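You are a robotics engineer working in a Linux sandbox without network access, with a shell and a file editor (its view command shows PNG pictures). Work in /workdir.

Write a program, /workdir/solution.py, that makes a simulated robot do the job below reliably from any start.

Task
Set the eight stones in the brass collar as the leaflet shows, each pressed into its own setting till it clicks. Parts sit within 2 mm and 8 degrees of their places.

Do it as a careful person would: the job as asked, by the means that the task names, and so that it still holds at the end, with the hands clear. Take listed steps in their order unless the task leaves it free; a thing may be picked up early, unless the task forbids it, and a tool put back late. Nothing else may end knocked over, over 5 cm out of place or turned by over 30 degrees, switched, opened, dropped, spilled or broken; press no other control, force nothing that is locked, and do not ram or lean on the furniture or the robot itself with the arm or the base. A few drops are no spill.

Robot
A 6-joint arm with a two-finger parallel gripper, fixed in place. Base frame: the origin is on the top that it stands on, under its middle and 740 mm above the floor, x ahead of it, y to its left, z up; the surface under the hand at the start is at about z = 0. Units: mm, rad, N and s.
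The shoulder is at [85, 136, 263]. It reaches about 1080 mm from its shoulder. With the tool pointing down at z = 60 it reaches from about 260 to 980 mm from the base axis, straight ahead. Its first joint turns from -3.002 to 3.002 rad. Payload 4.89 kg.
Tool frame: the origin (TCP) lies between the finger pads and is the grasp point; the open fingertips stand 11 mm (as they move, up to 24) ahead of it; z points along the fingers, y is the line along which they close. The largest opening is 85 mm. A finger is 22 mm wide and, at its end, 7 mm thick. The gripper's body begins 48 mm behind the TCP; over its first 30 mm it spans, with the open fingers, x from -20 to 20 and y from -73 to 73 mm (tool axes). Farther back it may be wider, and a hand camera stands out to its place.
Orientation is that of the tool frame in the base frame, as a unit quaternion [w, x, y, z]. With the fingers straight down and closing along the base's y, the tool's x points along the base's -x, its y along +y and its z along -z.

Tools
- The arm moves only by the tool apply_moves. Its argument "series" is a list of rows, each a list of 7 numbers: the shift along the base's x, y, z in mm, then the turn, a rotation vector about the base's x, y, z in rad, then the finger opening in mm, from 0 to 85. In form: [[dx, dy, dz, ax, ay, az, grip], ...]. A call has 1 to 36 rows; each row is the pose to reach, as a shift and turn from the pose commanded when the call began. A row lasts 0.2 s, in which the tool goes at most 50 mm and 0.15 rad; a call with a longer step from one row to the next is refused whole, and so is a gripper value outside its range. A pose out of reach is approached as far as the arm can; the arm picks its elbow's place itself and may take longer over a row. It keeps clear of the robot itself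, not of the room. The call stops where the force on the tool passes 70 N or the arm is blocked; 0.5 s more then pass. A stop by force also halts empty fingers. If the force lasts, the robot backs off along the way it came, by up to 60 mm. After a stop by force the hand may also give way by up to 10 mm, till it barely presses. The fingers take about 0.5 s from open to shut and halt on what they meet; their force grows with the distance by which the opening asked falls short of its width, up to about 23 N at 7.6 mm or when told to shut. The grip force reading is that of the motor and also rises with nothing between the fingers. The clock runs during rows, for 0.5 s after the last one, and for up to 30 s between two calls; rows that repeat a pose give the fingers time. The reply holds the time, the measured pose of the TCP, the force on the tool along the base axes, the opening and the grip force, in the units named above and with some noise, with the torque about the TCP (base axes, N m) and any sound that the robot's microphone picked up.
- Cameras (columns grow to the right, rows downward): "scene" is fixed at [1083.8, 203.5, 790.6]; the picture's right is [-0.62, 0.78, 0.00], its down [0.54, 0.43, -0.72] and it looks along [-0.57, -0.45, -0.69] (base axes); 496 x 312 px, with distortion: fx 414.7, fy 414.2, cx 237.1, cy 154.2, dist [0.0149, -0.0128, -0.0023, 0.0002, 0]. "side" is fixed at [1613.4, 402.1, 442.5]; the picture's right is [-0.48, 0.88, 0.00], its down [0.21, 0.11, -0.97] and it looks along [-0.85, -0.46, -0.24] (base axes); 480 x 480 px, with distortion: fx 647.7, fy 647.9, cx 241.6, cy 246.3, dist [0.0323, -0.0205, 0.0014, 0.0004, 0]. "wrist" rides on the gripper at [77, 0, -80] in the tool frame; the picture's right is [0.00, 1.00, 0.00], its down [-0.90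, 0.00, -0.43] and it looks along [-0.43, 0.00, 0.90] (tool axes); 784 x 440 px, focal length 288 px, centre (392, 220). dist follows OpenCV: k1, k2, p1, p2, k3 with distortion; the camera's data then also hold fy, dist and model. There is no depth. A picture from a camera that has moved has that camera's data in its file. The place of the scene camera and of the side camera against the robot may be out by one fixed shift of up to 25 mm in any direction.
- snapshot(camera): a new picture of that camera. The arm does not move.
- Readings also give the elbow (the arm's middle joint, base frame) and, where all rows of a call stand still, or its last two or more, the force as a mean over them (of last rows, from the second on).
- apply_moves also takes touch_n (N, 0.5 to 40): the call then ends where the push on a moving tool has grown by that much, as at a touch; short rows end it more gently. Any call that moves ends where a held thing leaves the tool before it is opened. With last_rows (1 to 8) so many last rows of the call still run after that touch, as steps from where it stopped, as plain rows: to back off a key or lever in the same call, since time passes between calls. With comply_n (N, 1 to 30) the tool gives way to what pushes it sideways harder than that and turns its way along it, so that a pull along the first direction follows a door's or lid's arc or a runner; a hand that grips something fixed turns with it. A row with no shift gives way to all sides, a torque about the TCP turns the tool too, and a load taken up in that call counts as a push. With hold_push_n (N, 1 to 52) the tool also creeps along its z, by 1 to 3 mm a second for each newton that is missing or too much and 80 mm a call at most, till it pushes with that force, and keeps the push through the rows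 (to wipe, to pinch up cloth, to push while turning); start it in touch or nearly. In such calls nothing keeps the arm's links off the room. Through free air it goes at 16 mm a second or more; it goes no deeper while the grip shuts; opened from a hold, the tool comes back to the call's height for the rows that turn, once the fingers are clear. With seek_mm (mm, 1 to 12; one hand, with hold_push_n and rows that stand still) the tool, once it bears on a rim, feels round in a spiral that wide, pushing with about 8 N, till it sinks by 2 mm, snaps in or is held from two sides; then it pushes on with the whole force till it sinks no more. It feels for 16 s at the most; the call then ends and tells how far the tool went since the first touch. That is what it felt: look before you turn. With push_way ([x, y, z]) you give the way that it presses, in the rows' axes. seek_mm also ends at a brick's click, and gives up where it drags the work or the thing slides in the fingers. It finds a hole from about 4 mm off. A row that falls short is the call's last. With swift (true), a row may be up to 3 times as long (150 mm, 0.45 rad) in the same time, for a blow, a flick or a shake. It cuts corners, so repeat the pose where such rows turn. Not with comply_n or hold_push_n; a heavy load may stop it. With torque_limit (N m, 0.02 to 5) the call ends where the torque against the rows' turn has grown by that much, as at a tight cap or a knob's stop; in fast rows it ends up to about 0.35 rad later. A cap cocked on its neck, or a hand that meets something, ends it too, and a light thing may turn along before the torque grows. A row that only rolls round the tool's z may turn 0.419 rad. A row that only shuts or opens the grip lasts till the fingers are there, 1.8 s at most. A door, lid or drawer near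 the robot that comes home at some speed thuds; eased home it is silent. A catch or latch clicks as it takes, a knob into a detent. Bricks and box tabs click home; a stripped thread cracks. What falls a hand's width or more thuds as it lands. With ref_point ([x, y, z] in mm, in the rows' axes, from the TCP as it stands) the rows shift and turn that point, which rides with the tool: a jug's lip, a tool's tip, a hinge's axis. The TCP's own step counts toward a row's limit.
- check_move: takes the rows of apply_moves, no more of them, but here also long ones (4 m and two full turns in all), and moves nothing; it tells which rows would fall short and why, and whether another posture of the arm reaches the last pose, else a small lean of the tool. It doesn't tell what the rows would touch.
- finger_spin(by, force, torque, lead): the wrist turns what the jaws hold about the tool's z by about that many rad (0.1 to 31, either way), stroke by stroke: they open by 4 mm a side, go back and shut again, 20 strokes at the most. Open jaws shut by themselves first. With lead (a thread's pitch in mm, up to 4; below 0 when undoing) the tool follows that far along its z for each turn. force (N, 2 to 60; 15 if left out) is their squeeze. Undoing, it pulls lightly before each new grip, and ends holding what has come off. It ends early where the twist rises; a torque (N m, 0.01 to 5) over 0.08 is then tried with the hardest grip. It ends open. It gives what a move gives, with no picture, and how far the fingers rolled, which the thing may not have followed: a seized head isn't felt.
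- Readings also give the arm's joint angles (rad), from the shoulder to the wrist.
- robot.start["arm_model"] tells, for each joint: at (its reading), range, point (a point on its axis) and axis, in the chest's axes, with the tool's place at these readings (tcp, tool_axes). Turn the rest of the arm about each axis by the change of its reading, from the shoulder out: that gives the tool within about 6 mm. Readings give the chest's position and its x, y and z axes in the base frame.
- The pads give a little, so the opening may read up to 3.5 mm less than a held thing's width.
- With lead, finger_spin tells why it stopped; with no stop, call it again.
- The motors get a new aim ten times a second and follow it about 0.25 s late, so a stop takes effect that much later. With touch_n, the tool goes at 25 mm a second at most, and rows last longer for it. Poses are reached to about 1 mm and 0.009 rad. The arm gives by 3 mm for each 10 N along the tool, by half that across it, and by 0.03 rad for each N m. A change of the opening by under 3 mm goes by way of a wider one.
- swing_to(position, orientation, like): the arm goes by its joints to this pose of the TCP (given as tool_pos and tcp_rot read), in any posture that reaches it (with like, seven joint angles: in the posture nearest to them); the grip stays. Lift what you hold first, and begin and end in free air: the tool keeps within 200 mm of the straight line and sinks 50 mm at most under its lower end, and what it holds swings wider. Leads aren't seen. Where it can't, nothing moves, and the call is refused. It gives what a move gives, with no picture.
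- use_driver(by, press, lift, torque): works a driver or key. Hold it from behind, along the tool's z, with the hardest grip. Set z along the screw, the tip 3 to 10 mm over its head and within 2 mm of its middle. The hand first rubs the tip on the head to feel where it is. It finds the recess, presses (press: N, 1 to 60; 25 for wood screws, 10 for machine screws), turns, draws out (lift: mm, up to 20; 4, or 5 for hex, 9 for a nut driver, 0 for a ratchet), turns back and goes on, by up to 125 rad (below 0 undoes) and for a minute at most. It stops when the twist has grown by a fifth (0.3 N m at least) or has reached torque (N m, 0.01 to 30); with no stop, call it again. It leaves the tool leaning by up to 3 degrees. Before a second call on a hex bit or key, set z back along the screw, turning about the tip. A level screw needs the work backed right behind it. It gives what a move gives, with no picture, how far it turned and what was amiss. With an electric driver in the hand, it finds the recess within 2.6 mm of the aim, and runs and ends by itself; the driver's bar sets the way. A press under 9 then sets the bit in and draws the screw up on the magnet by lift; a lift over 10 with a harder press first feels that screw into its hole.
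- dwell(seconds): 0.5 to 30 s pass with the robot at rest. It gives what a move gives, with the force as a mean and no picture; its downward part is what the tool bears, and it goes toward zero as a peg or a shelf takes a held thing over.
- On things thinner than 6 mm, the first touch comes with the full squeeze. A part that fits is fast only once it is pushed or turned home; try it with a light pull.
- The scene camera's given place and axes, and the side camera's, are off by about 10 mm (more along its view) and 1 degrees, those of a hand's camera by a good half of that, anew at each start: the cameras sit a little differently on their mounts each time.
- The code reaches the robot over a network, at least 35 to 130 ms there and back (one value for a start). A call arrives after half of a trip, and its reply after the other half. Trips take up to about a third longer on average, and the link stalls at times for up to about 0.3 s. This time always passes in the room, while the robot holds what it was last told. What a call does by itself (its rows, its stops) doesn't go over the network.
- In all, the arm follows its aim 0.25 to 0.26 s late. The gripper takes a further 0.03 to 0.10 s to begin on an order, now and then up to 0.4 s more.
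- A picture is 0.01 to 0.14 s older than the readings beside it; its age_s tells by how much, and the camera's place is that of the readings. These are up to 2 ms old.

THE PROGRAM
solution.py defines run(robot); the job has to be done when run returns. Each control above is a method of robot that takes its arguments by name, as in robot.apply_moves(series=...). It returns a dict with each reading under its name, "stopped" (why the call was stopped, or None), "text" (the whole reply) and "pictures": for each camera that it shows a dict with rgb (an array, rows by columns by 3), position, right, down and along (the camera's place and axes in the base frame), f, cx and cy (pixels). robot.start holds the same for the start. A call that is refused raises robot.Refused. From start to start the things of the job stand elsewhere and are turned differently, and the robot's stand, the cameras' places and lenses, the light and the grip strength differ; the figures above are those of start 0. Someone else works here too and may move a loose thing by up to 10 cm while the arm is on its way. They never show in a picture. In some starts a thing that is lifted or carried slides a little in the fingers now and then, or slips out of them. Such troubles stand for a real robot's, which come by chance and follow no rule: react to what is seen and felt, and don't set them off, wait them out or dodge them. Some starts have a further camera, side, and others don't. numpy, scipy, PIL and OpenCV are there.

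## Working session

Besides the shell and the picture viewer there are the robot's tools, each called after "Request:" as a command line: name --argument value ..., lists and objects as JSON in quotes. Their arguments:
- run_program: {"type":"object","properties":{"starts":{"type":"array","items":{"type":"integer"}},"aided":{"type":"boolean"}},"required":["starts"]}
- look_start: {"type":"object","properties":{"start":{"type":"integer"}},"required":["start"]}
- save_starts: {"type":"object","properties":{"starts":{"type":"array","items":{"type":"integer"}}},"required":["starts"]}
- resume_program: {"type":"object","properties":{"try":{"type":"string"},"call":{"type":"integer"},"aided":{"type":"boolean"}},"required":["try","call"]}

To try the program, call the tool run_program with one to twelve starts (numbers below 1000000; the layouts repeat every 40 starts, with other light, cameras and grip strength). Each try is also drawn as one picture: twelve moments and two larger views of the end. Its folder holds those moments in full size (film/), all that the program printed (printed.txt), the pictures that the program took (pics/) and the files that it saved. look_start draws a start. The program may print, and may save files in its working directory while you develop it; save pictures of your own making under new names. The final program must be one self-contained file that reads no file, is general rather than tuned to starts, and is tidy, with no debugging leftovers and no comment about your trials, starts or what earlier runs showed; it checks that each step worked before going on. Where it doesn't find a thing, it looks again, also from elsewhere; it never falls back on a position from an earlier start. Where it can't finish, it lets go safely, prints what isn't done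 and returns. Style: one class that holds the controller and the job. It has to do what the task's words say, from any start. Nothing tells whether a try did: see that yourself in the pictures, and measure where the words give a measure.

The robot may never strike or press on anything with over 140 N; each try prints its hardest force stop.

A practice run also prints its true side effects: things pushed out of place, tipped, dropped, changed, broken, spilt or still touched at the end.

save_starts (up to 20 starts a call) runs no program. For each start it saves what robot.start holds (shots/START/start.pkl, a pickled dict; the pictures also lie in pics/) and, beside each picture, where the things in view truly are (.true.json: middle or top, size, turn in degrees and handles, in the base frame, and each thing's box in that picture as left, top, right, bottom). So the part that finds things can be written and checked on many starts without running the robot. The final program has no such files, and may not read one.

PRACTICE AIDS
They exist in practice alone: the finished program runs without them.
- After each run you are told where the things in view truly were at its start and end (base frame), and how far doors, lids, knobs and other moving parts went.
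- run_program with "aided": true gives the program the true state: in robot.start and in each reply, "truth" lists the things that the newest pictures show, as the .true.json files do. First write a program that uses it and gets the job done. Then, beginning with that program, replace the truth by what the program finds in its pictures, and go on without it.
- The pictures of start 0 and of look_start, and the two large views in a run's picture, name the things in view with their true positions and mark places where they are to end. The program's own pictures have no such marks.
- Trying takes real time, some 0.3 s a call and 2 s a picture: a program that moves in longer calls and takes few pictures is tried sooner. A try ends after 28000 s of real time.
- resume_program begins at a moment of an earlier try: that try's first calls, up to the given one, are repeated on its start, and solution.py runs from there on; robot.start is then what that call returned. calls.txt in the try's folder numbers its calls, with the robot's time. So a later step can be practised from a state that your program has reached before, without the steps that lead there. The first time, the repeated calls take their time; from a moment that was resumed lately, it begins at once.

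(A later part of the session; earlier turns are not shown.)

```bash
cd /workdir && wc -l src/*.py && cat src/build.sh && cat src/a_model.py
```

```text
  314 src/a_model.py
  335 src/b_vision.py
  792 src/c_job.py
  104 src/d_debug.py
   12 src/t_b.py
   16 src/t_off.py
 1573 total
#!/bin/sh
cd /workdir/src
if [ "$1" = final ]; then cat a_model.py b_vision.py c_job.py > ../solution.py; else cat a_model.py b_vision.py c_job.py d_debug.py $1 > ../solution.py; fi
python -m py_compile ../solution.py && rm -rf ../__pycache__
"""Sets the eight stones in the brass collar, in the order of the leaflet.

Lengths are in mm, angles in rad and forces in N. A pose is a 4 x 4 matrix. The board's frame has
its origin on the table under the board's middle, with y toward the pendant.
"""
from itertools import product
from types import SimpleNamespace

import cv2
import numpy as np
from numpy.linalg import inv, norm
from scipy import ndimage
from scipy.spatial.transform import Rotation


# ---------------------------------------------------------------------------------- geometry

def frame(position=(0, 0, 0), turn=(0, 0, 0)):
    pose = np.eye(4)
    pose[:3, :3] = cv2.Rodrigues(np.array(turn, float))[0]
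    pose[:3, 3] = position
    return pose


def level(x, y, z, yaw):
    return frame((x, y, z), (0, 0, yaw))


def spun(yaw):
    return level(0, 0, 0, yaw)


def raised(pose, by):
    return frame((0, 0, by)) @ pose


def apply(pose, points):
    points = np.asarray(points, float)
    return points @ pose[:3, :points.shape[-1]].T + pose[:3, 3]


def turn_between(start, end):
    return Rotation.from_matrix(end[:3, :3] @ start[:3, :3].T).as_rotvec()


def gap_between(one, other):
    """Distance of two poses, seen from above."""
    return norm(one[:2, 3] - other[:2, 3])


def yaw_of(pose):
    return np.arctan2(pose[1, 0], pose[0, 0])


def tilt_of(pose):
    return np.arccos(np.clip(pose[2, 2], -1, 1))


def unit(vectors):
    return vectors / np.maximum(norm(vectors, axis=-1, keepdims=True), 1e-9)


def ellipse(a, b, taper=0.0):
    t = np.arange(48) * np.pi / 24
    return np.c_[a * np.cos(t) * (1 - taper * np.sin(t)), b * np.sin(t)]


def grid(span, step):
    """Points of a square raster about the origin; rows run along y."""
    line = np.arange(-span, span + step / 2, step)
    return np.dstack(np.meshgrid(line, line))


def look_up(raster, step, points):
    """Values of a square raster about the origin; its border holds for all beyond it."""
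    last = len(raster) - 1
    index = np.rint(points[..., :2] / step + last / 2).astype(int).clip(0, last)
    return raster[index[..., 1], index[..., 0]]


def disc(radius):
    return (norm(grid(int(radius), 1), axis=2) <= radius + 0.2).astype(np.uint8)


def box_distance(points, low, high):
    return norm(np.maximum(np.maximum(np.subtract(low, points), points - high), 0), axis=-1)


def robust_fit(residual, x, sigma, rounds=5):
    """Fits x to pixel residuals that hold outliers, with a normal prior about zero."""
    sigma = np.asarray(sigma, float)
    steps = np.diag(np.minimum(sigma, 1) * 1e-3)
    for _ in range(rounds):
        r = residual(x)
        if not len(r):
            break
        slopes = np.stack([(residual(x + h) - r) / h.sum() for h in steps], 1)
        scale = max(0.3, 1.5 * np.median(np.abs(r)))
        weighted = slopes.T / (4 * (scale ** 2 + r ** 2))
        x = x - np.linalg.solve(weighted @ slopes + np.diag(sigma ** -2), weighted @ r + x / sigma ** 2)
    return x


TOOL_DOWN = frame(turn=(0, np.pi, 0))


# ---------------------------------------------------------------------------------- the things

FELT_Z, SEAT_Z, NECK_Z, BEZEL_Z, WALL_Z = 14.0, 16.4, 19.2, 20.2, 21.8
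TRAY_Z, TRAY_RIM_Z = 4.0, 9.3
STONE_HEIGHT, GIRDLE_Z = 13.1, 4.8
NECK_CENTRE, NECK_RADIUS = (0, -42.65), 62.7
BOARD_HALF = (104.8, 124.0)
LEAFLET_HALF, LEAFLET_HEIGHT, LEAFLET_LEAN = 210.0, 265.0, 0.47
PEGBOARD_Y, PEGBOARD_Z, PACKS_Y, PACKS_Z = -405.0, 465.0, -295.0, 95.0

# Rings of a stone as (scale of its outline, height).
DOME = [(1, 0.6), (1, 9.0)] + [(np.cos(t), 9 + 4.3 * np.sin(t)) for t in np.radians([20, 40, 55, 70, 82])]
CROWN = [(1, 0.6), (1, 8.6), (0.6, 13.0)]
TURNED_OVER = frame((0, 0, 2 * GIRDLE_Z), (0, np.pi, 0))


def girdle_grip(outline, yaw, symmetry, flats):
    """Where upright fingers, turned by yaw, close on a stone; square grips are those that line it up."""
    x, y, _ = apply(spun(-yaw), outline).T
    near, far, width = x[y < y.min() + 0.05].mean(), x[y > y.max() - 0.05].mean(), np.ptp(y)
    pose = level(0, 0, GIRDLE_Z, yaw) @ frame(((near + far) / 2, y.min() + width / 2, 0)) @ TOOL_DOWN
    return SimpleNamespace(pose=pose, width=width, depth=np.ptp(x), skew=abs(far - near) / width,
                           square=abs(np.sin((yaw + np.pi / 2 - flats) * max(symmetry, 2) / 2)) < 0.01)


def stone_model(outline, rings, places, symmetry, flats):
    """A stone's own axes are the collar's when it is set; flats is a direction across its flat sides."""
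    solid = np.vstack([np.c_[outline * scale, np.full(len(outline), z)] for scale, z in rings])
    yaws, middle = np.arange(12) * np.pi / 6, frame((0, 0, -STONE_HEIGHT / 2))
    rolls = np.arange(4 if symmetry == 1 else 2 if symmetry < 12 else 1) * np.pi / max(symmetry, 2)
    return SimpleNamespace(outline=outline, solid=solid, places=places, symmetry=symmetry, domed=rings is DOME,
                           upright=[spun(yaw) @ middle for yaw in yaws[:max(12 // symmetry, 1)]],
                           tumbled=[spun(yaw) @ frame(turn=(0, over * np.pi / 4, 0)) @ spun(roll - flats) @ middle
                                    for yaw, over, roll in product(yaws, (1, 2, 3), rolls)],
                           grips=[girdle_grip(outline, k * np.pi / 12, symmetry, flats) for k in range(24)])


# In the order of the leaflet's steps.
STONES = {
    "turquoise": stone_model(ellipse(14.8, 19.83), DOME, [(0, 46.4)], 2, 0),
    "amber": stone_model(ellipse(10.42, 13.8, 0.31), DOME, [(0, 89.35)], 1, 0),
    "coral": stone_model(ellipse(13.63, 13.63)[::8], CROWN, [(37.24, 33.84), (-37.24, 33.84)], 6, np.pi / 2),
    "lapis": stone_model(np.vstack([apply(spun(k * np.pi / 2), [(12.58, -1.24), (12.58, 1.24)])[:, :2]
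                                    for k in range(4)]), CROWN, [(64.0, 10.25), (-64.0, 10.25)], 4, np.pi / 4),
    "jade": stone_model(ellipse(8.82, 8.82), DOME, [(75.3, -18.8), (-75.3, -18.8)], 24, 0),
}


def underside(kind, pose):
    """Height of a stone's lowest point."""
    return min(apply(pose, STONES[kind].solid)[:, 2].min(), pose[2, 3])


# The outer edge of the collar's right half, from the pendant's tip on.
COLLAR_EDGE = np.array([
    (0, 108.8), (2.2, 108.5), (5.0, 107.3), (7.4, 105.6), (8.5, 104.5), (12.8, 98.5), (13.6, 97.2), (15.5, 91.5),
    (16.2, 88.6), (16.3, 84.1), (14.7, 78.3), (12.1, 74.7), (9.8, 72.7), (9.2, 71.3), (9.4, 69.7), (10.2, 68.4),
    (13.6, 65.5), (17.1, 60.6), (17.8, 59.3), (20.1, 52.2), (20.5, 49.1), (21.3, 47.8), (22.8, 47.2), (24.4, 47.4),
    (27.7, 50.4), (29.1, 51.0), (44.1, 51.1), (46.9, 50.3), (49.0, 48.3), (54.2, 40.9), (56.2, 35.3), (56.3, 33.8),
    (55.7, 29.3), (56.6, 28.0), (58.1, 27.3), (64.0, 28.5), (67.0, 28.1), (68.3, 27.5), (75.6, 22.2), (81.7, 13.7),
    (82.5, 10.8), (82.0, 7.9), (80.7, 5.3), (76.4, -0.8), (76.2, -2.5), (77.1, -3.9), (82.7, -6.3), (86.1, -9.2),
    (88.5, -13.0), (89.6, -17.3), (89.7, -20.3), (87.9, -25.9), (86.1, -28.3), (82.5, -31.1)])


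def collar_outline():
    """Points along the outer and inner edges of the collar's plate, and their outward normals."""
    length = np.r_[0, np.cumsum(norm(np.diff(COLLAR_EDGE, axis=0), axis=1))]
    marks = np.arange(0.75, length[-1], 1.5)
    before, outer, after = (np.stack([np.interp(marks + d, length, c) for c in COLLAR_EDGE.T], 1)
                            for d in (-0.5, 0, 0.5))
    arc = np.arange(0.012, 1.3, 0.024)
    radial = np.c_[np.sin(arc), np.cos(arc)]
    points = np.vstack([outer, NECK_CENTRE + NECK_RADIUS * radial])
    normals = np.vstack([unit(after - before)[:, ::-1] * (-1, 1), -radial])
    return np.vstack([points, points * (-1, 1)]), np.vstack([normals, normals * (-1, 1)])


def board_raster():
    """The board from above: height, and the brightness and yellowness by which it is recognised."""
    x, y = np.moveaxis(grid(170, BOARD_STEP), 2, 0)
    x = np.abs(x)
    neck = np.hypot(x, y - NECK_CENTRE[1])

    def inside(polygon, grow=0.0):
        corners = np.rint((polygon + 170) / BOARD_STEP).astype(np.int32)
        mask = cv2.fillPoly(np.zeros(x.shape, np.uint8), [corners], 1)
        return cv2.dilate(mask | mask[:, ::-1], disc(grow / BOARD_STEP)) > 0

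    raster = np.zeros(x.shape + (3,), np.float32)
    raster[:] = 0, 1, 0.9
    raster[(x < 127) & (np.abs(y + 1.5) < 12.5)] = 3.5, 0.8, 0.4
    raster[np.hypot(x - 118, y + 2) < 6] = 7.5, 0.8, 0.4
    raster[(x < BOARD_HALF[0]) & (np.abs(y) < BOARD_HALF[1])] = WALL_Z, 0.1, 0.4
    raster[(x < BOARD_HALF[0] - 9.7) & (np.abs(y) < BOARD_HALF[1] - 10)] = FELT_Z, 0.1, 0.15
    raster[inside(np.vstack([COLLAR_EDGE, (70, -35), (0, -35)]))] = SEAT_Z, 0.9, 1.5
    raster[((neck < 69) & (y < -33)) | (np.hypot(x - 19.2, y - 88) < 3.2)] = NECK_Z, 0.6, 0.8
    raster[neck < NECK_RADIUS] = NECK_Z, 0.45, 0.3
    for stone in STONES.values():
        raster[inside(stone.outline + stone.places[0], 3)] = BEZEL_Z, 0.9, 1.5
    return raster


BOARD_STEP = 0.5
BOARD = board_raster()
OUTLINE, OUTLINE_NORMALS = collar_outline()


# ---------------------------------------------------------------------------------- the robot

SHOULDER = np.array([60.0, 0, 263])
UPPER_ARM, FOREARM, ARM_OFFSET, WRIST_LINK, TOOL_LENGTH = 425.0, 392.0, 134.0, 100.0, 242.0
JOINT_LOW = np.array([-2.9, -1.6, 0.15, -1.1, 0.4, -2.97])
JOINT_HIGH = np.array([2.9, 1.9, 2.755, 4.7, 2.74, 2.97])
STAND_PLATE, FOOT_RADIUS = ((-150, -216, 69), (151, 125, 102)), 112.0
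MAST, MAST_RADIUS = (-100, -170), 45.0      # with the room that the robot itself keeps round it
CAMERA = frame((77, 0, -80), (0, -np.radians(25.5), 0)) @ spun(np.pi / 2)
HAND_SPHERES = np.array([(0, 45, -25, 17), (0, -45, -25, 17), (0, 53, -62, 22), (0, -53, -62, 22), (0, 0, -62, 24),
                         (-30, 0, -90, 25), (0, 0, -105, 42), (0, 0, -150, 45), (0, 0, -195, 42), (0, 0, -250, 50),
                         (78, 0, -86, 23)])
FINGER_SPHERES = np.array([(0, 0, 10, 17), (0, 24, 8, 18), (0, -24, 8, 18), (0, 45, -2, 17), (0, -45, -2, 17)])


def stand_distance(points):
    """Distance from the robot's own stand: a plate on a round foot, with a mast in one corner."""
    foot = np.maximum(norm(points[:, :2], axis=1) - FOOT_RADIUS, points[:, 2] - STAND_PLATE[0][2])
    return np.min([box_distance(points, *STAND_PLATE), foot, norm(points[:, :2] - MAST, axis=1) - MAST_RADIUS], 0)


def tool_pose(position, yaw, lean=0.0):
    """Fingers down, then leaned about the line along which they close."""
    return level(*position, yaw) @ TOOL_DOWN @ frame(turn=(0, lean, 0))


def posture(tool):
    """Joint angles and spheres (x, y, z, radius) round the arm, or None if the pose is too near or too far."""
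    wrist = tool[:3, 3] - TOOL_LENGTH * tool[:3, 2] - SHOULDER
    reach = np.hypot(*wrist[:2])
    if reach <= ARM_OFFSET:
        return None
    pan = np.arctan2(wrist[1], wrist[0]) - np.arcsin(ARM_OFFSET / reach)
    ahead, left = np.array([np.cos(pan), np.sin(pan), 0]), np.array([-np.sin(pan), np.cos(pan), 0])
    link = unit(np.cross(tool[:3, 2], left))
    end = wrist - WRIST_LINK * link - ARM_OFFSET * left
    cosine = (end @ end - UPPER_ARM ** 2 - FOREARM ** 2) / (2 * UPPER_ARM * FOREARM)
    if abs(cosine) >= 1:
        return None
    bend = np.arccos(cosine)
    lift = np.arctan2(end @ ahead, end[2]) - np.arctan2(FOREARM * np.sin(bend), UPPER_ARM + FOREARM * cosine)
    joints = np.array([pan, lift, bend, lift + bend + np.arctan2(link[2], link @ ahead),
                       np.arccos(tool[:3, 2] @ left), np.arctan2(left @ tool[:3, 0], left @ tool[:3, 1])])
    elbow = UPPER_ARM * (np.sin(lift) * ahead + (0, 0, np.cos(lift)))
    centres = np.vstack([end + ARM_OFFSET * left - 55 * link, end + np.outer((-15, 60, 150), left),
                         np.linspace(end, elbow, 9)[1:], np.linspace(elbow, elbow / 2, 3) + ARM_OFFSET * left])
    return joints, np.c_[centres + SHOULDER, [48] * 4 + [57] * 2 + [48] * 5 + [65] * 4]


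def tip_ahead(opening):
    """How far the fingertips stand ahead of the TCP."""
    return np.sqrt(57.5 ** 2 - (opening / 2 - 5.5) ** 2) - 33


def finger_hulls(opening):
    """Corners of the convex parts of the hand that its camera sees, in the tool frame."""
    tip, half = tip_ahead(opening), opening / 2
    parts = ([(11, half, half + 7, tip), (11, half, half + 7, tip - 38)],
             [(8, half + 6, half + 10, tip - 9), (14, half, half + 14, tip - 38)],
             [(14, half - 1, half + 34, tip - 39), (20, min(half, 8), 78, -62), (38, 0, 70, -85)])
    return [np.array([(x, side * y, z) for wide, *across, z in part for x in (wide, -wide) for y in across])
            for side in (1, -1) for part in parts]


def finger_points(shut, opening):
    """Points on the underside of the room that the fingers sweep between two openings."""
    tip, outer = tip_ahead(shut), opening / 2 + 7
    across = np.linspace(shut / 2 + 1, outer, 7)
    points = [(x, y, tip) for x in np.linspace(-11, 11, 12) for y in across]
    points += [(x, y, tip - up) for x in (-11, 11) for y in across[::2] for up in (3, 6, 10, 15, 22, 30)]
    points += [(x, outer + 2 + up / 8, tip - up) for x in np.linspace(-9, 9, 7) for up in (8, 14, 22)]
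    return np.vstack([points, np.multiply(points, (1, -1, 1))])


def path_between(start, end, arc=False, pace=40.0):
    """Poses from start to end, straight or round the base; the wrist turns the way its joint allows."""
    def split(pose):
        axis = np.cross((0, 0, -1), pose[:3, 2])
        tilt = unit(axis) * np.arctan2(norm(axis), -pose[2, 2])
        x, y, z = pose[:3, 3] - SHOULDER
        place = (np.hypot(x, y), np.arctan2(y, x), z) if arc else (x, y, z)
        return np.r_[place, tilt, yaw_of(frame(turn=-tilt) @ pose @ TOOL_DOWN)]

    def join(values):
        a, b, z = values[:3]
        place = (a * np.cos(b), a * np.sin(b), z) if arc else (a, b, z)
        return frame(SHOULDER + place, values[3:6]) @ spun(values[6]) @ TOOL_DOWN

    first, last = split(start), split(end)
    arms = posture(start), posture(end)
    wanted = 0.0
    if all(arms):
        change = arms[1][0] - arms[0][0]
        wanted = change[0] - change[5]
    last[6] += 2 * np.pi * np.round((wanted - last[6] + first[6]) / (2 * np.pi))
    probes = np.array([join(values)[:3, 3] for values in np.linspace(first, last, 9)])
    length = 8 * norm(np.diff(probes, axis=0), axis=1).max()
    count = int(max(length / pace, (norm(last[3:6] - first[3:6]) + abs(last[6] - first[6])) / 0.135)) + 1
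    return [join(values) for values in np.linspace(first, last, count + 1)[1:]]
```

```bash
cd /workdir && cat src/c_job.py
```

```text
# ---------------------------------------------------------------------------------- the job

GRIP_HEIGHT = 4.0     # fingertips over a held stone's underside: they just clear the bezel when it is home
CARRY_Z = 38.0        # lowest point of the hand and its load on the way
ARM_Z = 45.0          # lowest point of the arm behind the hand
MARGIN = 8.0          # kept between the arm and the furniture
PUSH = 28.0           # by which a stone is pushed out of a tight place
MAP_SPAN, MAP_STEP = 60, 0.5
LEANS = (0, 0.15, -0.15, 0.3, -0.3, 0.45, -0.45, 0.6, -0.6, 0.72, -0.72, 0.84, -0.84, 0.95, 1.05)
NECK_PLACES = [(0, -35), (0, -12), (30, -25), (-30, -25)]
TRIES = 15            # for each stone

# Where along the collar to look, from how far, after how many quarter turns, with what lean and how far upward.
CALIBRATION_VIEWS = [(200, 385, 0, 0.3, 0.1), (-170, 385, 0, 0.3, 0.1), (-80, 180, 0, 0, 0.15), (80, 180, 0, 0, 0.15),
                     (0, 200, 0, 0.5, 0.15), (0, 200, 0, 0, -0.3), (0, 150, 1, 0, 0.15), (80, 180, 2, 0, 0.15),
                     (-80, 180, 2, 0, 0.15)]


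class CollarSetter:
    """Drives the arm and does the job. A step that fails raises RuntimeError and is tried again."""

    def __init__(self, robot):
        self.robot = robot
        self.bias = np.zeros(3)     # from the tool's readings to the places given with the pictures
        self.mount = np.eye(4)      # error of the hand camera's given pose
        self.clicks = 0             # stones heard to snap in, less those heard to pop out
        self.board = self.collar = self.leaflet = self.held = None
        self.leaflet_half = LEAFLET_HALF
        self.spots = []             # where loose stones were seen
        self.bad_grasps, self.nudged = [], False
        self.deeper = 0.1           # by which grasps are lowered; it grows when the fingers slip over a stone
        self.tries = {kind: TRIES * len(stone.places) for kind, stone in STONES.items()}
        self.settings = [SimpleNamespace(kind=kind, place=place, done=False, pressed=False)
                         for kind, stone in STONES.items() for place in stone.places]
        self.read(robot.start)
        self.aim, self.grip = self.tool.copy(), min(self.opening, 85.0)

    # ------------------------------------------------------------------------------ moving

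    def listen(self, reply):
        heard = str(reply.get("heard", ""))
        self.clicks += heard.count("snap") - heard.count("pop")
        return reply

    def read(self, reply):
        self.listen(reply)
        w, x, y, z = reply["tcp_rot"]
        self.tool = frame(reply["tool_pos"] + self.bias, Rotation.from_quat([x, y, z, w]).as_rotvec())
        self.opening = reply["opening"]
        self.force = np.array(reply.get("mean force", reply["force"]))

    def rows(self, poses):
        rows, last = [], np.zeros(3)
        for pose in poses:
            turn = turn_between(self.aim, pose)
            last = min(turn, turn - 2 * np.pi * unit(turn), key=lambda other: norm(other - last))
            rows.append([float(v) for v in (*(pose[:3, 3] - self.aim[:3, 3]), *last, self.grip)])
        return rows

    def verdict(self, poses):
        """What the robot says of a way through these poses."""
        rows = self.rows(poses)
        return self.robot.check_move(series=rows[::-1][::len(rows) // 36 + 1][::-1])["text"]

    def follow(self, poses, **options):
        """Goes through the poses. Returns whether a touch that was asked for ended the move."""
        for first in range(0, len(poses), 21):
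            part = poses[first:first + 21]
            reply = self.robot.apply_moves(series=self.rows(part), **options)
            self.read(reply)
            stop = reply["stopped"] or ""
            if "as much as was asked" in stop:
                way = unit(part[-1][:3, 3] - self.aim[:3, 3])
                self.aim = frame(way * (way @ (self.tool - self.aim)[:3, 3])) @ self.aim
                return True
            if stop or "out of reach" in reply["text"]:
                self.aim = self.tool.copy()
                raise RuntimeError(stop.split(";")[0] or "the arm fell short of its aim")
            self.aim = part[-1]
        return False

    def move(self, goal, pace=40.0, **options):
        return self.follow(path_between(self.aim, goal, pace=pace), **options)

        self.grip = float(min(opening, 85))
        self.follow([self.aim] * 3)

    def steer(self, goal, drop=0.0, gain=0.6):
        """One small step: down by drop, and sideways by a part of what the readings lack to the goal."""
        error = (goal - self.tool)[:2, 3]
        self.follow([frame((*(error * gain * (norm(error) > 0.3)), -drop)) @ self.aim])

    def settle(self, goal, within, tries=4):
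        """Corrects the aim until the tool reads as being at the goal."""
        for _ in range(tries):
            error = (goal - self.tool)[:3, 3]
            if (np.abs(error) < within).all():
                return
            self.follow([frame(0.7 * error) @ self.aim])

    def clearance(self, tool):
        """Least distance from the arm and the hand to what stands about; under MARGIN past a joint's range."""
        if (arm := posture(tool)) is None:
            return -np.inf
        joints, links = arm
        play = np.minimum(joints - JOINT_LOW, JOINT_HIGH - joints).min()
        hand = np.vstack([FINGER_SPHERES, HAND_SPHERES])
        centres = np.vstack([apply(tool, hand[:, :3]), links[:, :3]])
        distances = [stand_distance(centres)]
        # Below the carrying height, the height maps look after the fingers.
        centres[:len(FINGER_SPHERES), 2] = centres[:len(FINGER_SPHERES), 2].clip(CARRY_Z + 15)
        distances.append(centres[:, 2] - np.r_[[10] * len(hand), [ARM_Z] * len(links)])
        if self.board is not None:
            points = apply(inv(self.board), centres)
            x, y, z = apply(inv(self.leaflet), centres).T
            distances += [box_distance(points, (-BOARD_HALF[0], -BOARD_HALF[1], 0), (*BOARD_HALF, WALL_Z)),
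                          np.maximum(points[:, 1] - PEGBOARD_Y, z - PEGBOARD_Z),
                          np.maximum(points[:, 1] - PACKS_Y, z - PACKS_Z),
                          np.max([np.abs(x) - self.leaflet_half, z - LEAFLET_HEIGHT,
                                  y * np.cos(LEAFLET_LEAN) + z * np.sin(LEAFLET_LEAN)], 0)]
        return min(*(np.min(distances, 0) - np.r_[hand[:, 3], links[:, 3]]), MARGIN + 200 * play)

    def lowest(self, tool):
        points = finger_hulls(self.grip)[0] * (1, 0, 1)
        if self.held:
            points = np.vstack([points, apply(self.held.pose, STONES[self.held.kind].solid)])
        return apply(tool, points)[:, 2].min()

    def lifted(self, pose, height, slant):
        """The pose drawn up, straight or along the fingers, until the hand and its load are at this height."""
        way = pose[:3, 2] / pose[2, 2] if slant else np.array([0, 0, 1])
        return frame(way * max(0, height - self.lowest(pose))) @ pose

    def way_up(self):
        """The freest pose at carrying height to which the hand can be drawn."""
        poses = (self.lifted(self.aim, CARRY_Z + 1, slant) for slant in (False, True))
        return max(poses, key=lambda pose: min(self.clearance(pose), MARGIN))

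    def route(self, goal, then=None):
        """The legs up, across and down to the goal that are clear and in reach, or None."""
        if min(self.clearance(pose) for pose in (goal, goal if then is None else then)) < MARGIN:
            return None
        pace, asked = 30.0 if self.held else 45.0, 0
        tight = max(min(self.clearance(self.aim), self.clearance(self.way_up())) - 1, -100)

        def clear(pose):
            """A hand that starts in a tight place must gain its margin as it goes."""
            return self.clearance(pose) >= min(tight + 0.3 * max(norm((pose - self.aim)[:3, 3]) - 60, 0), MARGIN)

        for slant, rise, arc in product((False, True), (1, 15, 60, 140, 280), (False, True)):
            start, end = (self.lifted(pose, CARRY_Z + rise, slant) for pose in (self.aim, goal))
            across = path_between(start, end, arc, pace)
            legs = [path_between(self.aim, start, pace=pace)] * bool(start[2, 3] > self.aim[2, 3]) + [across]
            legs += [path_between(end, goal, pace=pace)] * bool(end[2, 3] > goal[2, 3])
            poses = sum(legs, [])
            if min(map(self.lowest, across)) < CARRY_Z or not all(map(clear, poses)):
                continue
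            if np.abs(np.diff([posture(pose)[0] for pose in poses + [goal]], axis=0)).max() > 1:
                continue
            verdict = self.verdict(poses + ([] if then is None else [then]))
            if "fall short" not in verdict:
                return legs
            asked += 1
            if asked == 3 or "no clear posture" in verdict:
                break
        return None

    def travel(self, goal, then=None, grip=None):
        """Goes to the goal if there is a way there and on to the pose then; tells whether there is."""
        legs = self.route(goal, then)
        for leg in legs or []:
            if grip is not None and self.lowest(self.aim) >= CARRY_Z:
                self.grip = grip
            self.follow(leg)
        if legs and grip is not None and abs(self.opening - grip) > 1.5:
            self.set_grip(grip)
        return legs is not None

    # ------------------------------------------------------------------------------ looking

    def picture(self, camera):
        return self.listen(self.robot.snapshot(camera=camera))["pictures"][camera]

    def look(self):
        self.follow([self.aim])
        view = make_view(self.picture("wrist"), self.mount, self.opening)
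        self.bias = self.bias + (view.tool - self.tool)[:3, 3]
        self.aim = self.tool = view.tool
        return view

    def look_at(self, point, distance, yaw=None, lean=0.0, above=0.3):
        """Takes a picture with the point so far off and by an angle above the middle, or None."""
        yaw = yaw_of(self.aim @ TOOL_DOWN) if yaw is None else yaw
        options = product(np.arange(-5, 7) * np.pi / 6, (0, 0.25, -0.25, 0.5, -0.5), (1, 1.25))
        for turn, more, farther in sorted(options, key=lambda o: abs(o[0]) + 5 * abs(o[1]) + 6 * o[2]):
            tool = tool_pose((0, 0, 0), yaw + turn, lean + more)
            camera = tool @ CAMERA @ self.mount
            eye = point - camera[:3, :3] @ (0, -np.sin(above), np.cos(above)) * distance * farther
            tool[:3, 3] = eye - camera[:3, 3]
            if (self.lowest(tool) > CARRY_Z and box_distance(np.linspace(point, eye, 20), *STAND_PLATE).min() > 10
                    and self.travel(tool, grip=85.0)):
                return self.look()
        return None

    def fixed_views(self):
        return [make_view(self.picture(name)) for name in ("scene", "side") if name in self.robot.start["pictures"]]

    def assume_board(self, board):
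        """Until the leaflet is measured, all the room behind the board counts as taken."""
        self.board, self.collar = board, raised(board, SEAT_Z)
        self.leaflet, self.leaflet_half = board @ frame((0, -115, 0)), 380.0

    def find_board(self):
        """Finds the board roughly, from other places if need be, and returns a view of it from above."""
        yaws = np.radians(np.arange(0, 360, 6))
        views = [make_view(picture) for picture in self.robot.start["pictures"].values()]
        for bearing in (0.0, -0.7, 0.7, -1.4, 1.4, None):
            guesses = sorted((match_board(view, (0, 0), 800, yaws, 5) for view in views), key=lambda g: -g[0])
            for score, guess in guesses:
                if score < 0.42:
                    break
                self.assume_board(guess)
                view = self.look_at(apply(guess, (0, 40, SEAT_Z)), 330, yaw_of(guess) - np.pi / 2, 0.2, 0.25)
                score, board = match_board(view, guess[:2, 3], 100, yaws, 3) if view else (0, None)
                if score > 0.45:
                    self.assume_board(board)
                    return view
            self.board = None
            if bearing is not None:
                self.move(raised(self.aim, max(0, PEGBOARD_Z + 50 - self.aim[2, 3])))
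                self.travel(tool_pose(apply(spun(bearing), (480, 0, PEGBOARD_Z + 50)), bearing, 0.3), grip=85.0)
                views = [self.look()] + self.fixed_views()
        raise RuntimeError("the collar's board is not in sight")

    def calibrate(self, first):
        """Fits the hand camera's mount and the collar's pose to views from several sides, and returns these."""
        views, found, x, guess = [], [], np.zeros(10), self.collar

        def collar(x):
            return guess @ level(*x[6:])

        def residual(x):
            mount = frame(x[:3], x[3:6])
            return np.concatenate([misfit(view, apply(collar(x), points), edges, normals, view.given @ mount)
                                   for view, (points, edges, normals) in zip(views, found)])

        sigma = np.r_[[8] * 3, [0.012] * 3, 30, 30, 0.3, 0.2]
        for step in [None] + CALIBRATION_VIEWS:
            view = first
            if step:
                aside, distance, quarters, lean, above = step
                view = self.look_at(apply(self.collar, (aside, 40, 0)), distance,
                                    yaw_of(self.collar) + (quarters - 1) * np.pi / 2, lean, above)
            if view is None:
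                continue
            score, board = match_board(view, self.collar[:2, 3], 30, yaw_of(self.collar) + np.arange(-4, 5) * 0.025, 2)
            if score < 0.35:
                continue
            seen = self.fit_collar(view, raised(board, SEAT_Z), (5, 5, 15, 0.05), (8, 5, 3))
            views.append(view)
            found.append(collar_edges(view, seen, 2, view.hand))
            x = robust_fit(residual, x, sigma, 10)
            self.mount, self.collar = frame(x[:3], x[3:6]), collar(x)
        for view in views:
            view.camera = view.given @ self.mount
        found[:] = [collar_edges(view, self.collar, 2, view.hand) for view in views]
        if len(views) < 6:
            raise RuntimeError("the collar was seen from too few sides")
        x = robust_fit(residual, x, sigma)
        if np.median(np.abs(residual(x))) > 0.5:
            raise RuntimeError("the views of the collar disagree")
        self.mount, self.collar = frame(x[:3], x[3:6]), collar(x)
        self.assume_board(raised(self.collar, -SEAT_Z))
        return views

    def seat(self, setting):
        return self.collar @ frame((*setting.place, 0))

    def set_solids(self):
        return [apply(self.seat(setting), STONES[setting.kind].solid) for setting in self.settings if setting.done]

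    def fit_collar(self, view, collar, sigma, reaches, solids=()):
        hidden = view.hand | cover(view, [*self.set_solids(), *solids], 3)
        x = np.zeros(4)
        for reach in reaches:
            points, edges, normals = collar_edges(view, collar @ level(*x), reach, hidden)
< truncated lines 288-514 >
...           options.append(grasp)
        return options

    def pushes(self, stone):
        """Ways to push a stone toward free floor, as (cost, the tool's pose behind it, direction)."""
        solid, floor = apply(stone.pose, STONES[stone.kind].solid), underside(stone.kind, stone.pose)
        middle, options = np.r_[solid[:, :2].mean(0), floor], []
        ground = self.ground(middle, stone)
        free = cv2.distanceTransform((ground.maps[0.5] < floor + 1.5).astype(np.uint8), cv2.DIST_L2, 5) * MAP_STEP
        heights = (7.5,) if abs(floor - TRAY_Z) < 2 else (3.5, 7.5)     # on a tray, the stone may hide the rim
        for bearing, quarters, lean, height in product(np.arange(24) * np.pi / 12, range(4), LEANS, heights):
            way = apply(spun(bearing), (1, 0, 0))
            if norm(middle) < 380 and way @ unit(middle) < 0:
                continue
            tool = tool_pose((0, 0, 0), bearing + quarters * np.pi / 2, lean)
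            fingers = apply(tool, finger_points(0, 0))
            tips = fingers[fingers[:, 2] < fingers[:, 2].min() + STONE_HEIGHT - height]
            behind = ((solid - middle) @ way).min() - ((tips - tips.mean(0)) @ way).max() - 2.5
            tool[:3, 3] = middle + behind * way - (*tips.mean(0)[:2], tips[:, 2].min() - height)
            if (self.room(ground, fingers + tool[:3, 3])
                    and min(self.clearance(tool), self.clearance(frame(PUSH * way) @ tool)) >= MARGIN):
                ahead = look_up(free, MAP_STEP, np.outer((0.2, 0.6, 1), PUSH * way)).clip(0, 35).sum()
                homeward = way @ unit(self.board[:3, 3] - middle)
                hindered = not all(self.room(ground, fingers + tool[:3, 3] + gone * way) for gone in (5, 10, 15))
                cost = height + 10 * abs(lean) + 3 * (quarters % 2 == 0) + 40 * hindered - ahead - 8 * homeward
                options.append((cost, tool, way))
        return options

    # ------------------------------------------------------------------------------ handling

    def approach(self, stone):
        """Brings the open fingers over a stone and measures it from there. Returns the grasp, if there is one."""
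        def below(grasp):
            return gap_between(grasp.tool, self.aim) < 9 and norm(turn_between(self.aim, grasp.tool)) < 0.15

        for loyalty in (0, 5, 15, 100):
            for grasp in sorted(self.grasps(stone), key=lambda grasp: grasp.cost - loyalty * below(grasp))[:150]:
                if loyalty and below(grasp) and "fall short" not in self.verdict([raised(grasp.tool, 13), grasp.tool]):
                    return grasp
                if self.travel(raised(grasp.tool, 24), grasp.tool, grasp.opening + 6):
                    break
            else:
                break
            stone.views.append(self.look())
            stone.pose, quality = refit_stone(stone.kind, stone.views, stone.pose, stone.floors)
            if quality < 0.2:
                self.note_stones(stone.views[-1], [stone.kind])
                raise RuntimeError(f"the {stone.kind} stone is no longer where it was")
        return None

    def squeeze(self, width, narrowest):
        """Grips gently first, since fingers that slip would wedge themselves up over a stone. Tells if they hold."""
        def holding():
            return narrowest - 2 < self.opening < width + 3 and self.force[2] < 8

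        self.set_grip(width - 3.5)
        while holding() and self.opening < self.grip + 2.5:
            self.set_grip(self.grip - 3.5)
        if holding():
            self.set_grip(max(self.opening - 12, 0))
        return holding()

    def pick(self, stone, grasp):
        self.bad_grasps.append(grasp.tool)
        self.grip = grasp.opening
        over, down = raised(grasp.tool, 13), raised(grasp.tool, -self.deeper)
        self.move(over)
        self.settle(over, (0.6, 0.6, 1.5))
        self.move(raised(self.aim, down[2, 3] - self.tool[2, 3] + 0.5), pace=4, touch_n=4)
        if self.tool[2, 3] > grasp.tool[2, 3] + 2.5:
            raise RuntimeError(f"the fingers met something beside the {stone.kind} stone")
        self.settle(down, (1.2, 1.2, 0.45))
        if not self.squeeze(grasp.grip.width, min(grip.width for grip in STONES[stone.kind].grips)):
            self.deeper = min(self.deeper + 0.5 * grasp.ready, 1.1)
            raise RuntimeError(f"the grip on the {stone.kind} stone failed")
        pose = inv(grasp.tool) @ stone.pose
        pose[[0, 2], 3] = (inv(self.tool) @ stone.pose)[[0, 2], 3]
        self.held = SimpleNamespace(kind=stone.kind, pose=pose, width=grasp.grip.width)
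        self.forget(stone.kind, stone.pose[:3, 3], 20)
        self.move(raised(self.aim, 12), pace=6)
        self.bad_grasps = []

    def nudge(self, stone):
        """Pushes a stone that cannot be gripped into the open, with the shut fingertips."""
        for _, tool, way in sorted(self.pushes(stone), key=lambda push: push[0])[:150]:
            if self.travel(raised(tool, 18), tool, 0.0):
                break
        else:
            raise RuntimeError(f"the {stone.kind} stone is out of reach")
        self.settle(raised(tool, 18), (0.8, 0.8, 1.5))
        self.move(raised(self.aim, tool[2, 3] - self.tool[2, 3]), pace=4, touch_n=4)
        self.move(frame(PUSH * way) @ self.aim, pace=4, touch_n=4)
        self.note(stone.kind, stone.pose[:3, 3] + 0.8 * PUSH * way)
        self.move(frame((0, 0, 18) - 3 * way) @ self.aim, pace=6)

    def let_go(self, opening):
        """Opens the fingers and lifts them off the stone."""
        held, self.held = self.held, None
        self.note(held.kind, apply(self.tool @ held.pose, (0, 0, STONE_HEIGHT / 2)))
        self.set_grip(opening)
        self.move(raised(self.aim, 16), pace=6)

    def layings(self, lean, holds):
        """Poses in which the leaning tool lays its stone on the neck form; first those that allow one of the holds."""
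        held, options = self.held, []
        for (x, y), turn in product(NECK_PLACES, np.arange(-11, 13) * np.pi / 12):
            place = apply(self.board, (x, y, NECK_Z))
            tool = tool_pose((0, 0, 0), yaw_of(self.aim @ TOOL_DOWN) + turn, lean)
            middle = apply(tool @ held.pose, (0, 0, STONE_HEIGHT / 2))
            tool[:3, 3] = place - (*middle[:2], self.lowest(tool))
            lying = level(*place, yaw_of(tool @ held.pose))
            awkward = not any(self.clearance(lying @ hold) > MARGIN + 5 for hold in holds)
            taken = any(norm((spot.place - place)[:2]) < 35 for spot in self.spots)
            off_centre = norm(np.subtract((x, y), NECK_PLACES[0]))
            options.append((20 * taken + 10 * awkward + abs(turn - 0.5) + off_centre / 20, tool))
        return [tool for _, tool in sorted(options, key=lambda option: option[0])]

    def put_aside(self):
        """Lays the held stone on the neck form to be gripped afresh: upright if the arm can, else on its side."""
        held, settings = self.held, self.free_settings(self.held.kind)
        holds = [(grip.pose @ frame((0, 0, GIRDLE_Z - GRIP_HEIGHT - tip_ahead(grip.width))), grip.width)
                 for grip in STONES[held.kind].grips if grip.square]
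        holds = [hold for hold, width in holds if self.placings(held.kind, inv(hold), width, settings)]
        rests = np.arctan2(held.pose[0, 2], -held.pose[2, 2]) - np.arange(-2, 3) * np.pi / 2
        for lean in sorted([*LEANS, *rests.clip(min(LEANS), max(LEANS))],
                           key=lambda lean: (np.abs(lean - rests) + (0.5, 0.3, 0, 0.3, 0.5)).min()):
            for tool in self.layings(lean, holds if abs(lean - rests[2]) < 0.8 else []):
                if self.travel(raised(tool, 10), raised(tool, -3)):
                    self.move(raised(self.aim, -13), pace=2.5, touch_n=3)
                    return self.let_go(max(self.opening, held.width) + 12)
        raise RuntimeError("there is no way to the neck form")

    def check_hold(self, view):
        """Measures the held stone again; tells whether it still sits in the fingers as it was gripped."""
        held, sigma = self.held, (2, 1, 0.01, 1e-3, 1e-3, 0.05)
        pose, quality = fit_stone(held.kind, [view], view.tool @ held.pose, sigma, (6, 3, 2), view.tool)
        pose = inv(view.tool) @ pose
        moved = norm((pose - held.pose)[:3, 3])
        held.pose = pose
        return quality > 0.35 and moved < 1.5

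    def insert(self):
        """Lowers the held stone into a setting and lets go. Returns the setting, or None if it still holds it."""
        held = self.held
        for _, setting, turn, opening in self.placings(held.kind, held.pose, held.width, self.free_settings(held.kind)):
            home = self.seat(setting) @ turn @ inv(held.pose)
            if self.travel(raised(home, 9), home):
                break
        else:
            return None
        for _ in range(2):
            view = self.look()
            if not self.check_hold(view):
                return None
            self.track_collar(view, [apply(view.tool @ held.pose, STONES[held.kind].solid)])
            home = self.seat(setting) @ turn @ inv(held.pose)
            self.move(raised(home, 6.5))
            self.settle(raised(home, 6.5), (0.5, 0.5, 1.5), 2)
            clicks = self.clicks
            while self.clicks <= clicks and self.force[2] < 4.5 and self.aim[2, 3] > home[2, 3] - 4:
                self.steer(home, 1.0, 0.5 * (self.tool[2, 3] > home[2, 3] + 2))
            setting.done = self.clicks > clicks
            if setting.done or self.tool[2, 3] < home[2, 3] + 2.2:
                self.let_go(opening)
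                return setting
            self.move(raised(self.aim, home[2, 3] + 9 - self.aim[2, 3]), pace=4)
        return None

    def press(self, setting):
        """Presses on a stone with the shut fingers. It is set if it clicks, or has clicked and is still down."""
        top = apply(self.seat(setting), (0, 0, STONE_HEIGHT + tip_ahead(0)))
        yaw = yaw_of(self.aim @ TOOL_DOWN)
        for tool in (tool_pose(top, yaw + turn) for turn in (0, 0.8, -0.8, 1.6, -1.6, np.pi)):
            if self.travel(raised(tool, 12), tool, 0.0):
                break
        else:
            raise RuntimeError(f"there is no way to press on the {setting.kind} stone")
        clicks = self.clicks
        self.move(raised(tool, 3), pace=4, touch_n=4)
        while self.clicks <= clicks and self.force[2] < 9 and self.aim[2, 3] > tool[2, 3] - 6:
            self.steer(tool, 1.0, 0.5 * (self.force[2] < 1.5))
        setting.done = self.clicks > clicks or (setting.done and abs(self.tool[2, 3] - tool[2, 3]) < 1.2)
        setting.pressed = not setting.done
        self.move(raised(self.aim, 14), pace=5)
        if not setting.done:
            self.note(setting.kind, self.seat(setting)[:3, 3])

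    def count_set(self):
        return sum(setting.done for setting in self.settings)

    def press_popped(self, last):
        """Presses the set stones, from the last one outward, until each pop has been made good by a click."""
        for setting in sorted(self.settings, key=lambda setting: norm(np.subtract(setting.place, last.place))):
            if setting.done and self.clicks < self.count_set():
                self.press(setting)
        self.clicks = self.count_set()

    def set_stone(self, kind):
        """One try at bringing a stone of this kind a step nearer to being set."""
        stone = self.locate(kind)
        setting = next((setting for setting in self.settings if setting.kind == kind and not setting.done
                        and gap_between(stone.pose, self.seat(setting)) < 2.5 and tilt_of(stone.pose) < 0.35), None)
        if setting is None or setting.pressed:
            grasp = self.approach(stone)
            stuck = grasp is None or grasp.cramped or len(self.bad_grasps) % 3 == 2
            self.nudged = grasp is None or (stuck and setting is None and not self.nudged)
            if self.nudged:
                return self.nudge(stone)
            self.pick(stone, grasp)
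            setting = self.insert() if grasp.ready else None
            if setting is None:
                return self.put_aside()
        else:
            setting.done = self.clicks > self.count_set()
        if not setting.done:
            self.press(setting)
        if not setting.done:
            raise RuntimeError(f"the {kind} stone did not click")
        self.forget(kind, self.seat(setting)[:3, 3], 20)
        self.press_popped(setting)

    def check_collar(self):
        """Looks over the collar, and presses any stone that may not be in place."""
        view = self.look_at(apply(self.collar, (0, 30, 0)), 260, above=0.2)
        for setting in self.settings:
            core = apply(self.seat(setting), STONES[setting.kind].solid * (0.8, 0.8, 0.3) + (0, 0, 8))
            shown = view and (sample(colour_cue(view, setting.kind), project(view, core)[None]) > 0).mean() > 0.4
            if setting.done and not shown:
                self.press(setting)
        self.press_popped(self.settings[-1])

    def recover(self):
        """After a step has failed: no stone in the fingers, and the fingers off whatever they touch."""
        if self.held and self.opening < self.grip + 4:
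            self.note(self.held.kind, self.tool[:3, 3] * (1, 1, 0))
            self.held = None
        if not self.held and self.grip < self.opening - 5:
            self.set_grip(self.opening + 5)
        self.move(self.way_up(), pace=10)
        if self.held:
            self.put_aside()

    def attempt(self, step, *arguments):
        """Runs a step; if it fails in any way, says so and gets the hand free. Tells whether it worked."""
        try:
            step(*arguments)
            return True
        except Exception as trouble:
            print(f"Trouble: {trouble}")
        for _ in range(3):
            try:
                self.recover()
                break
            except Exception as trouble:
                print(f"Trouble while getting the hand free: {trouble}")
        return False

    def prepare(self):
        views = self.calibrate(self.find_board())
        self.find_leaflet_and_stones([view for view in views if view.camera[2, 3] > 280])

    def withdraw(self):
        self.move(raised(self.aim, max(0, 130 - self.aim[2, 3])))

    def missing(self):
        return [setting.kind for setting in self.settings if not setting.done]

    def run(self):
        if any(self.attempt(self.prepare) for _ in range(3)):
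            while kind := next((kind for kind in self.missing() if self.tries[kind] > 0), None):
                self.tries[kind] -= 1
                if self.attempt(self.set_stone, kind) and not self.missing():
                    self.attempt(self.check_collar)
        self.attempt(self.withdraw)
        print(f"Not set: {', '.join(self.missing())}" if self.missing() else "All eight stones are set.")


def run(robot):
    CollarSetter(robot).run()
```

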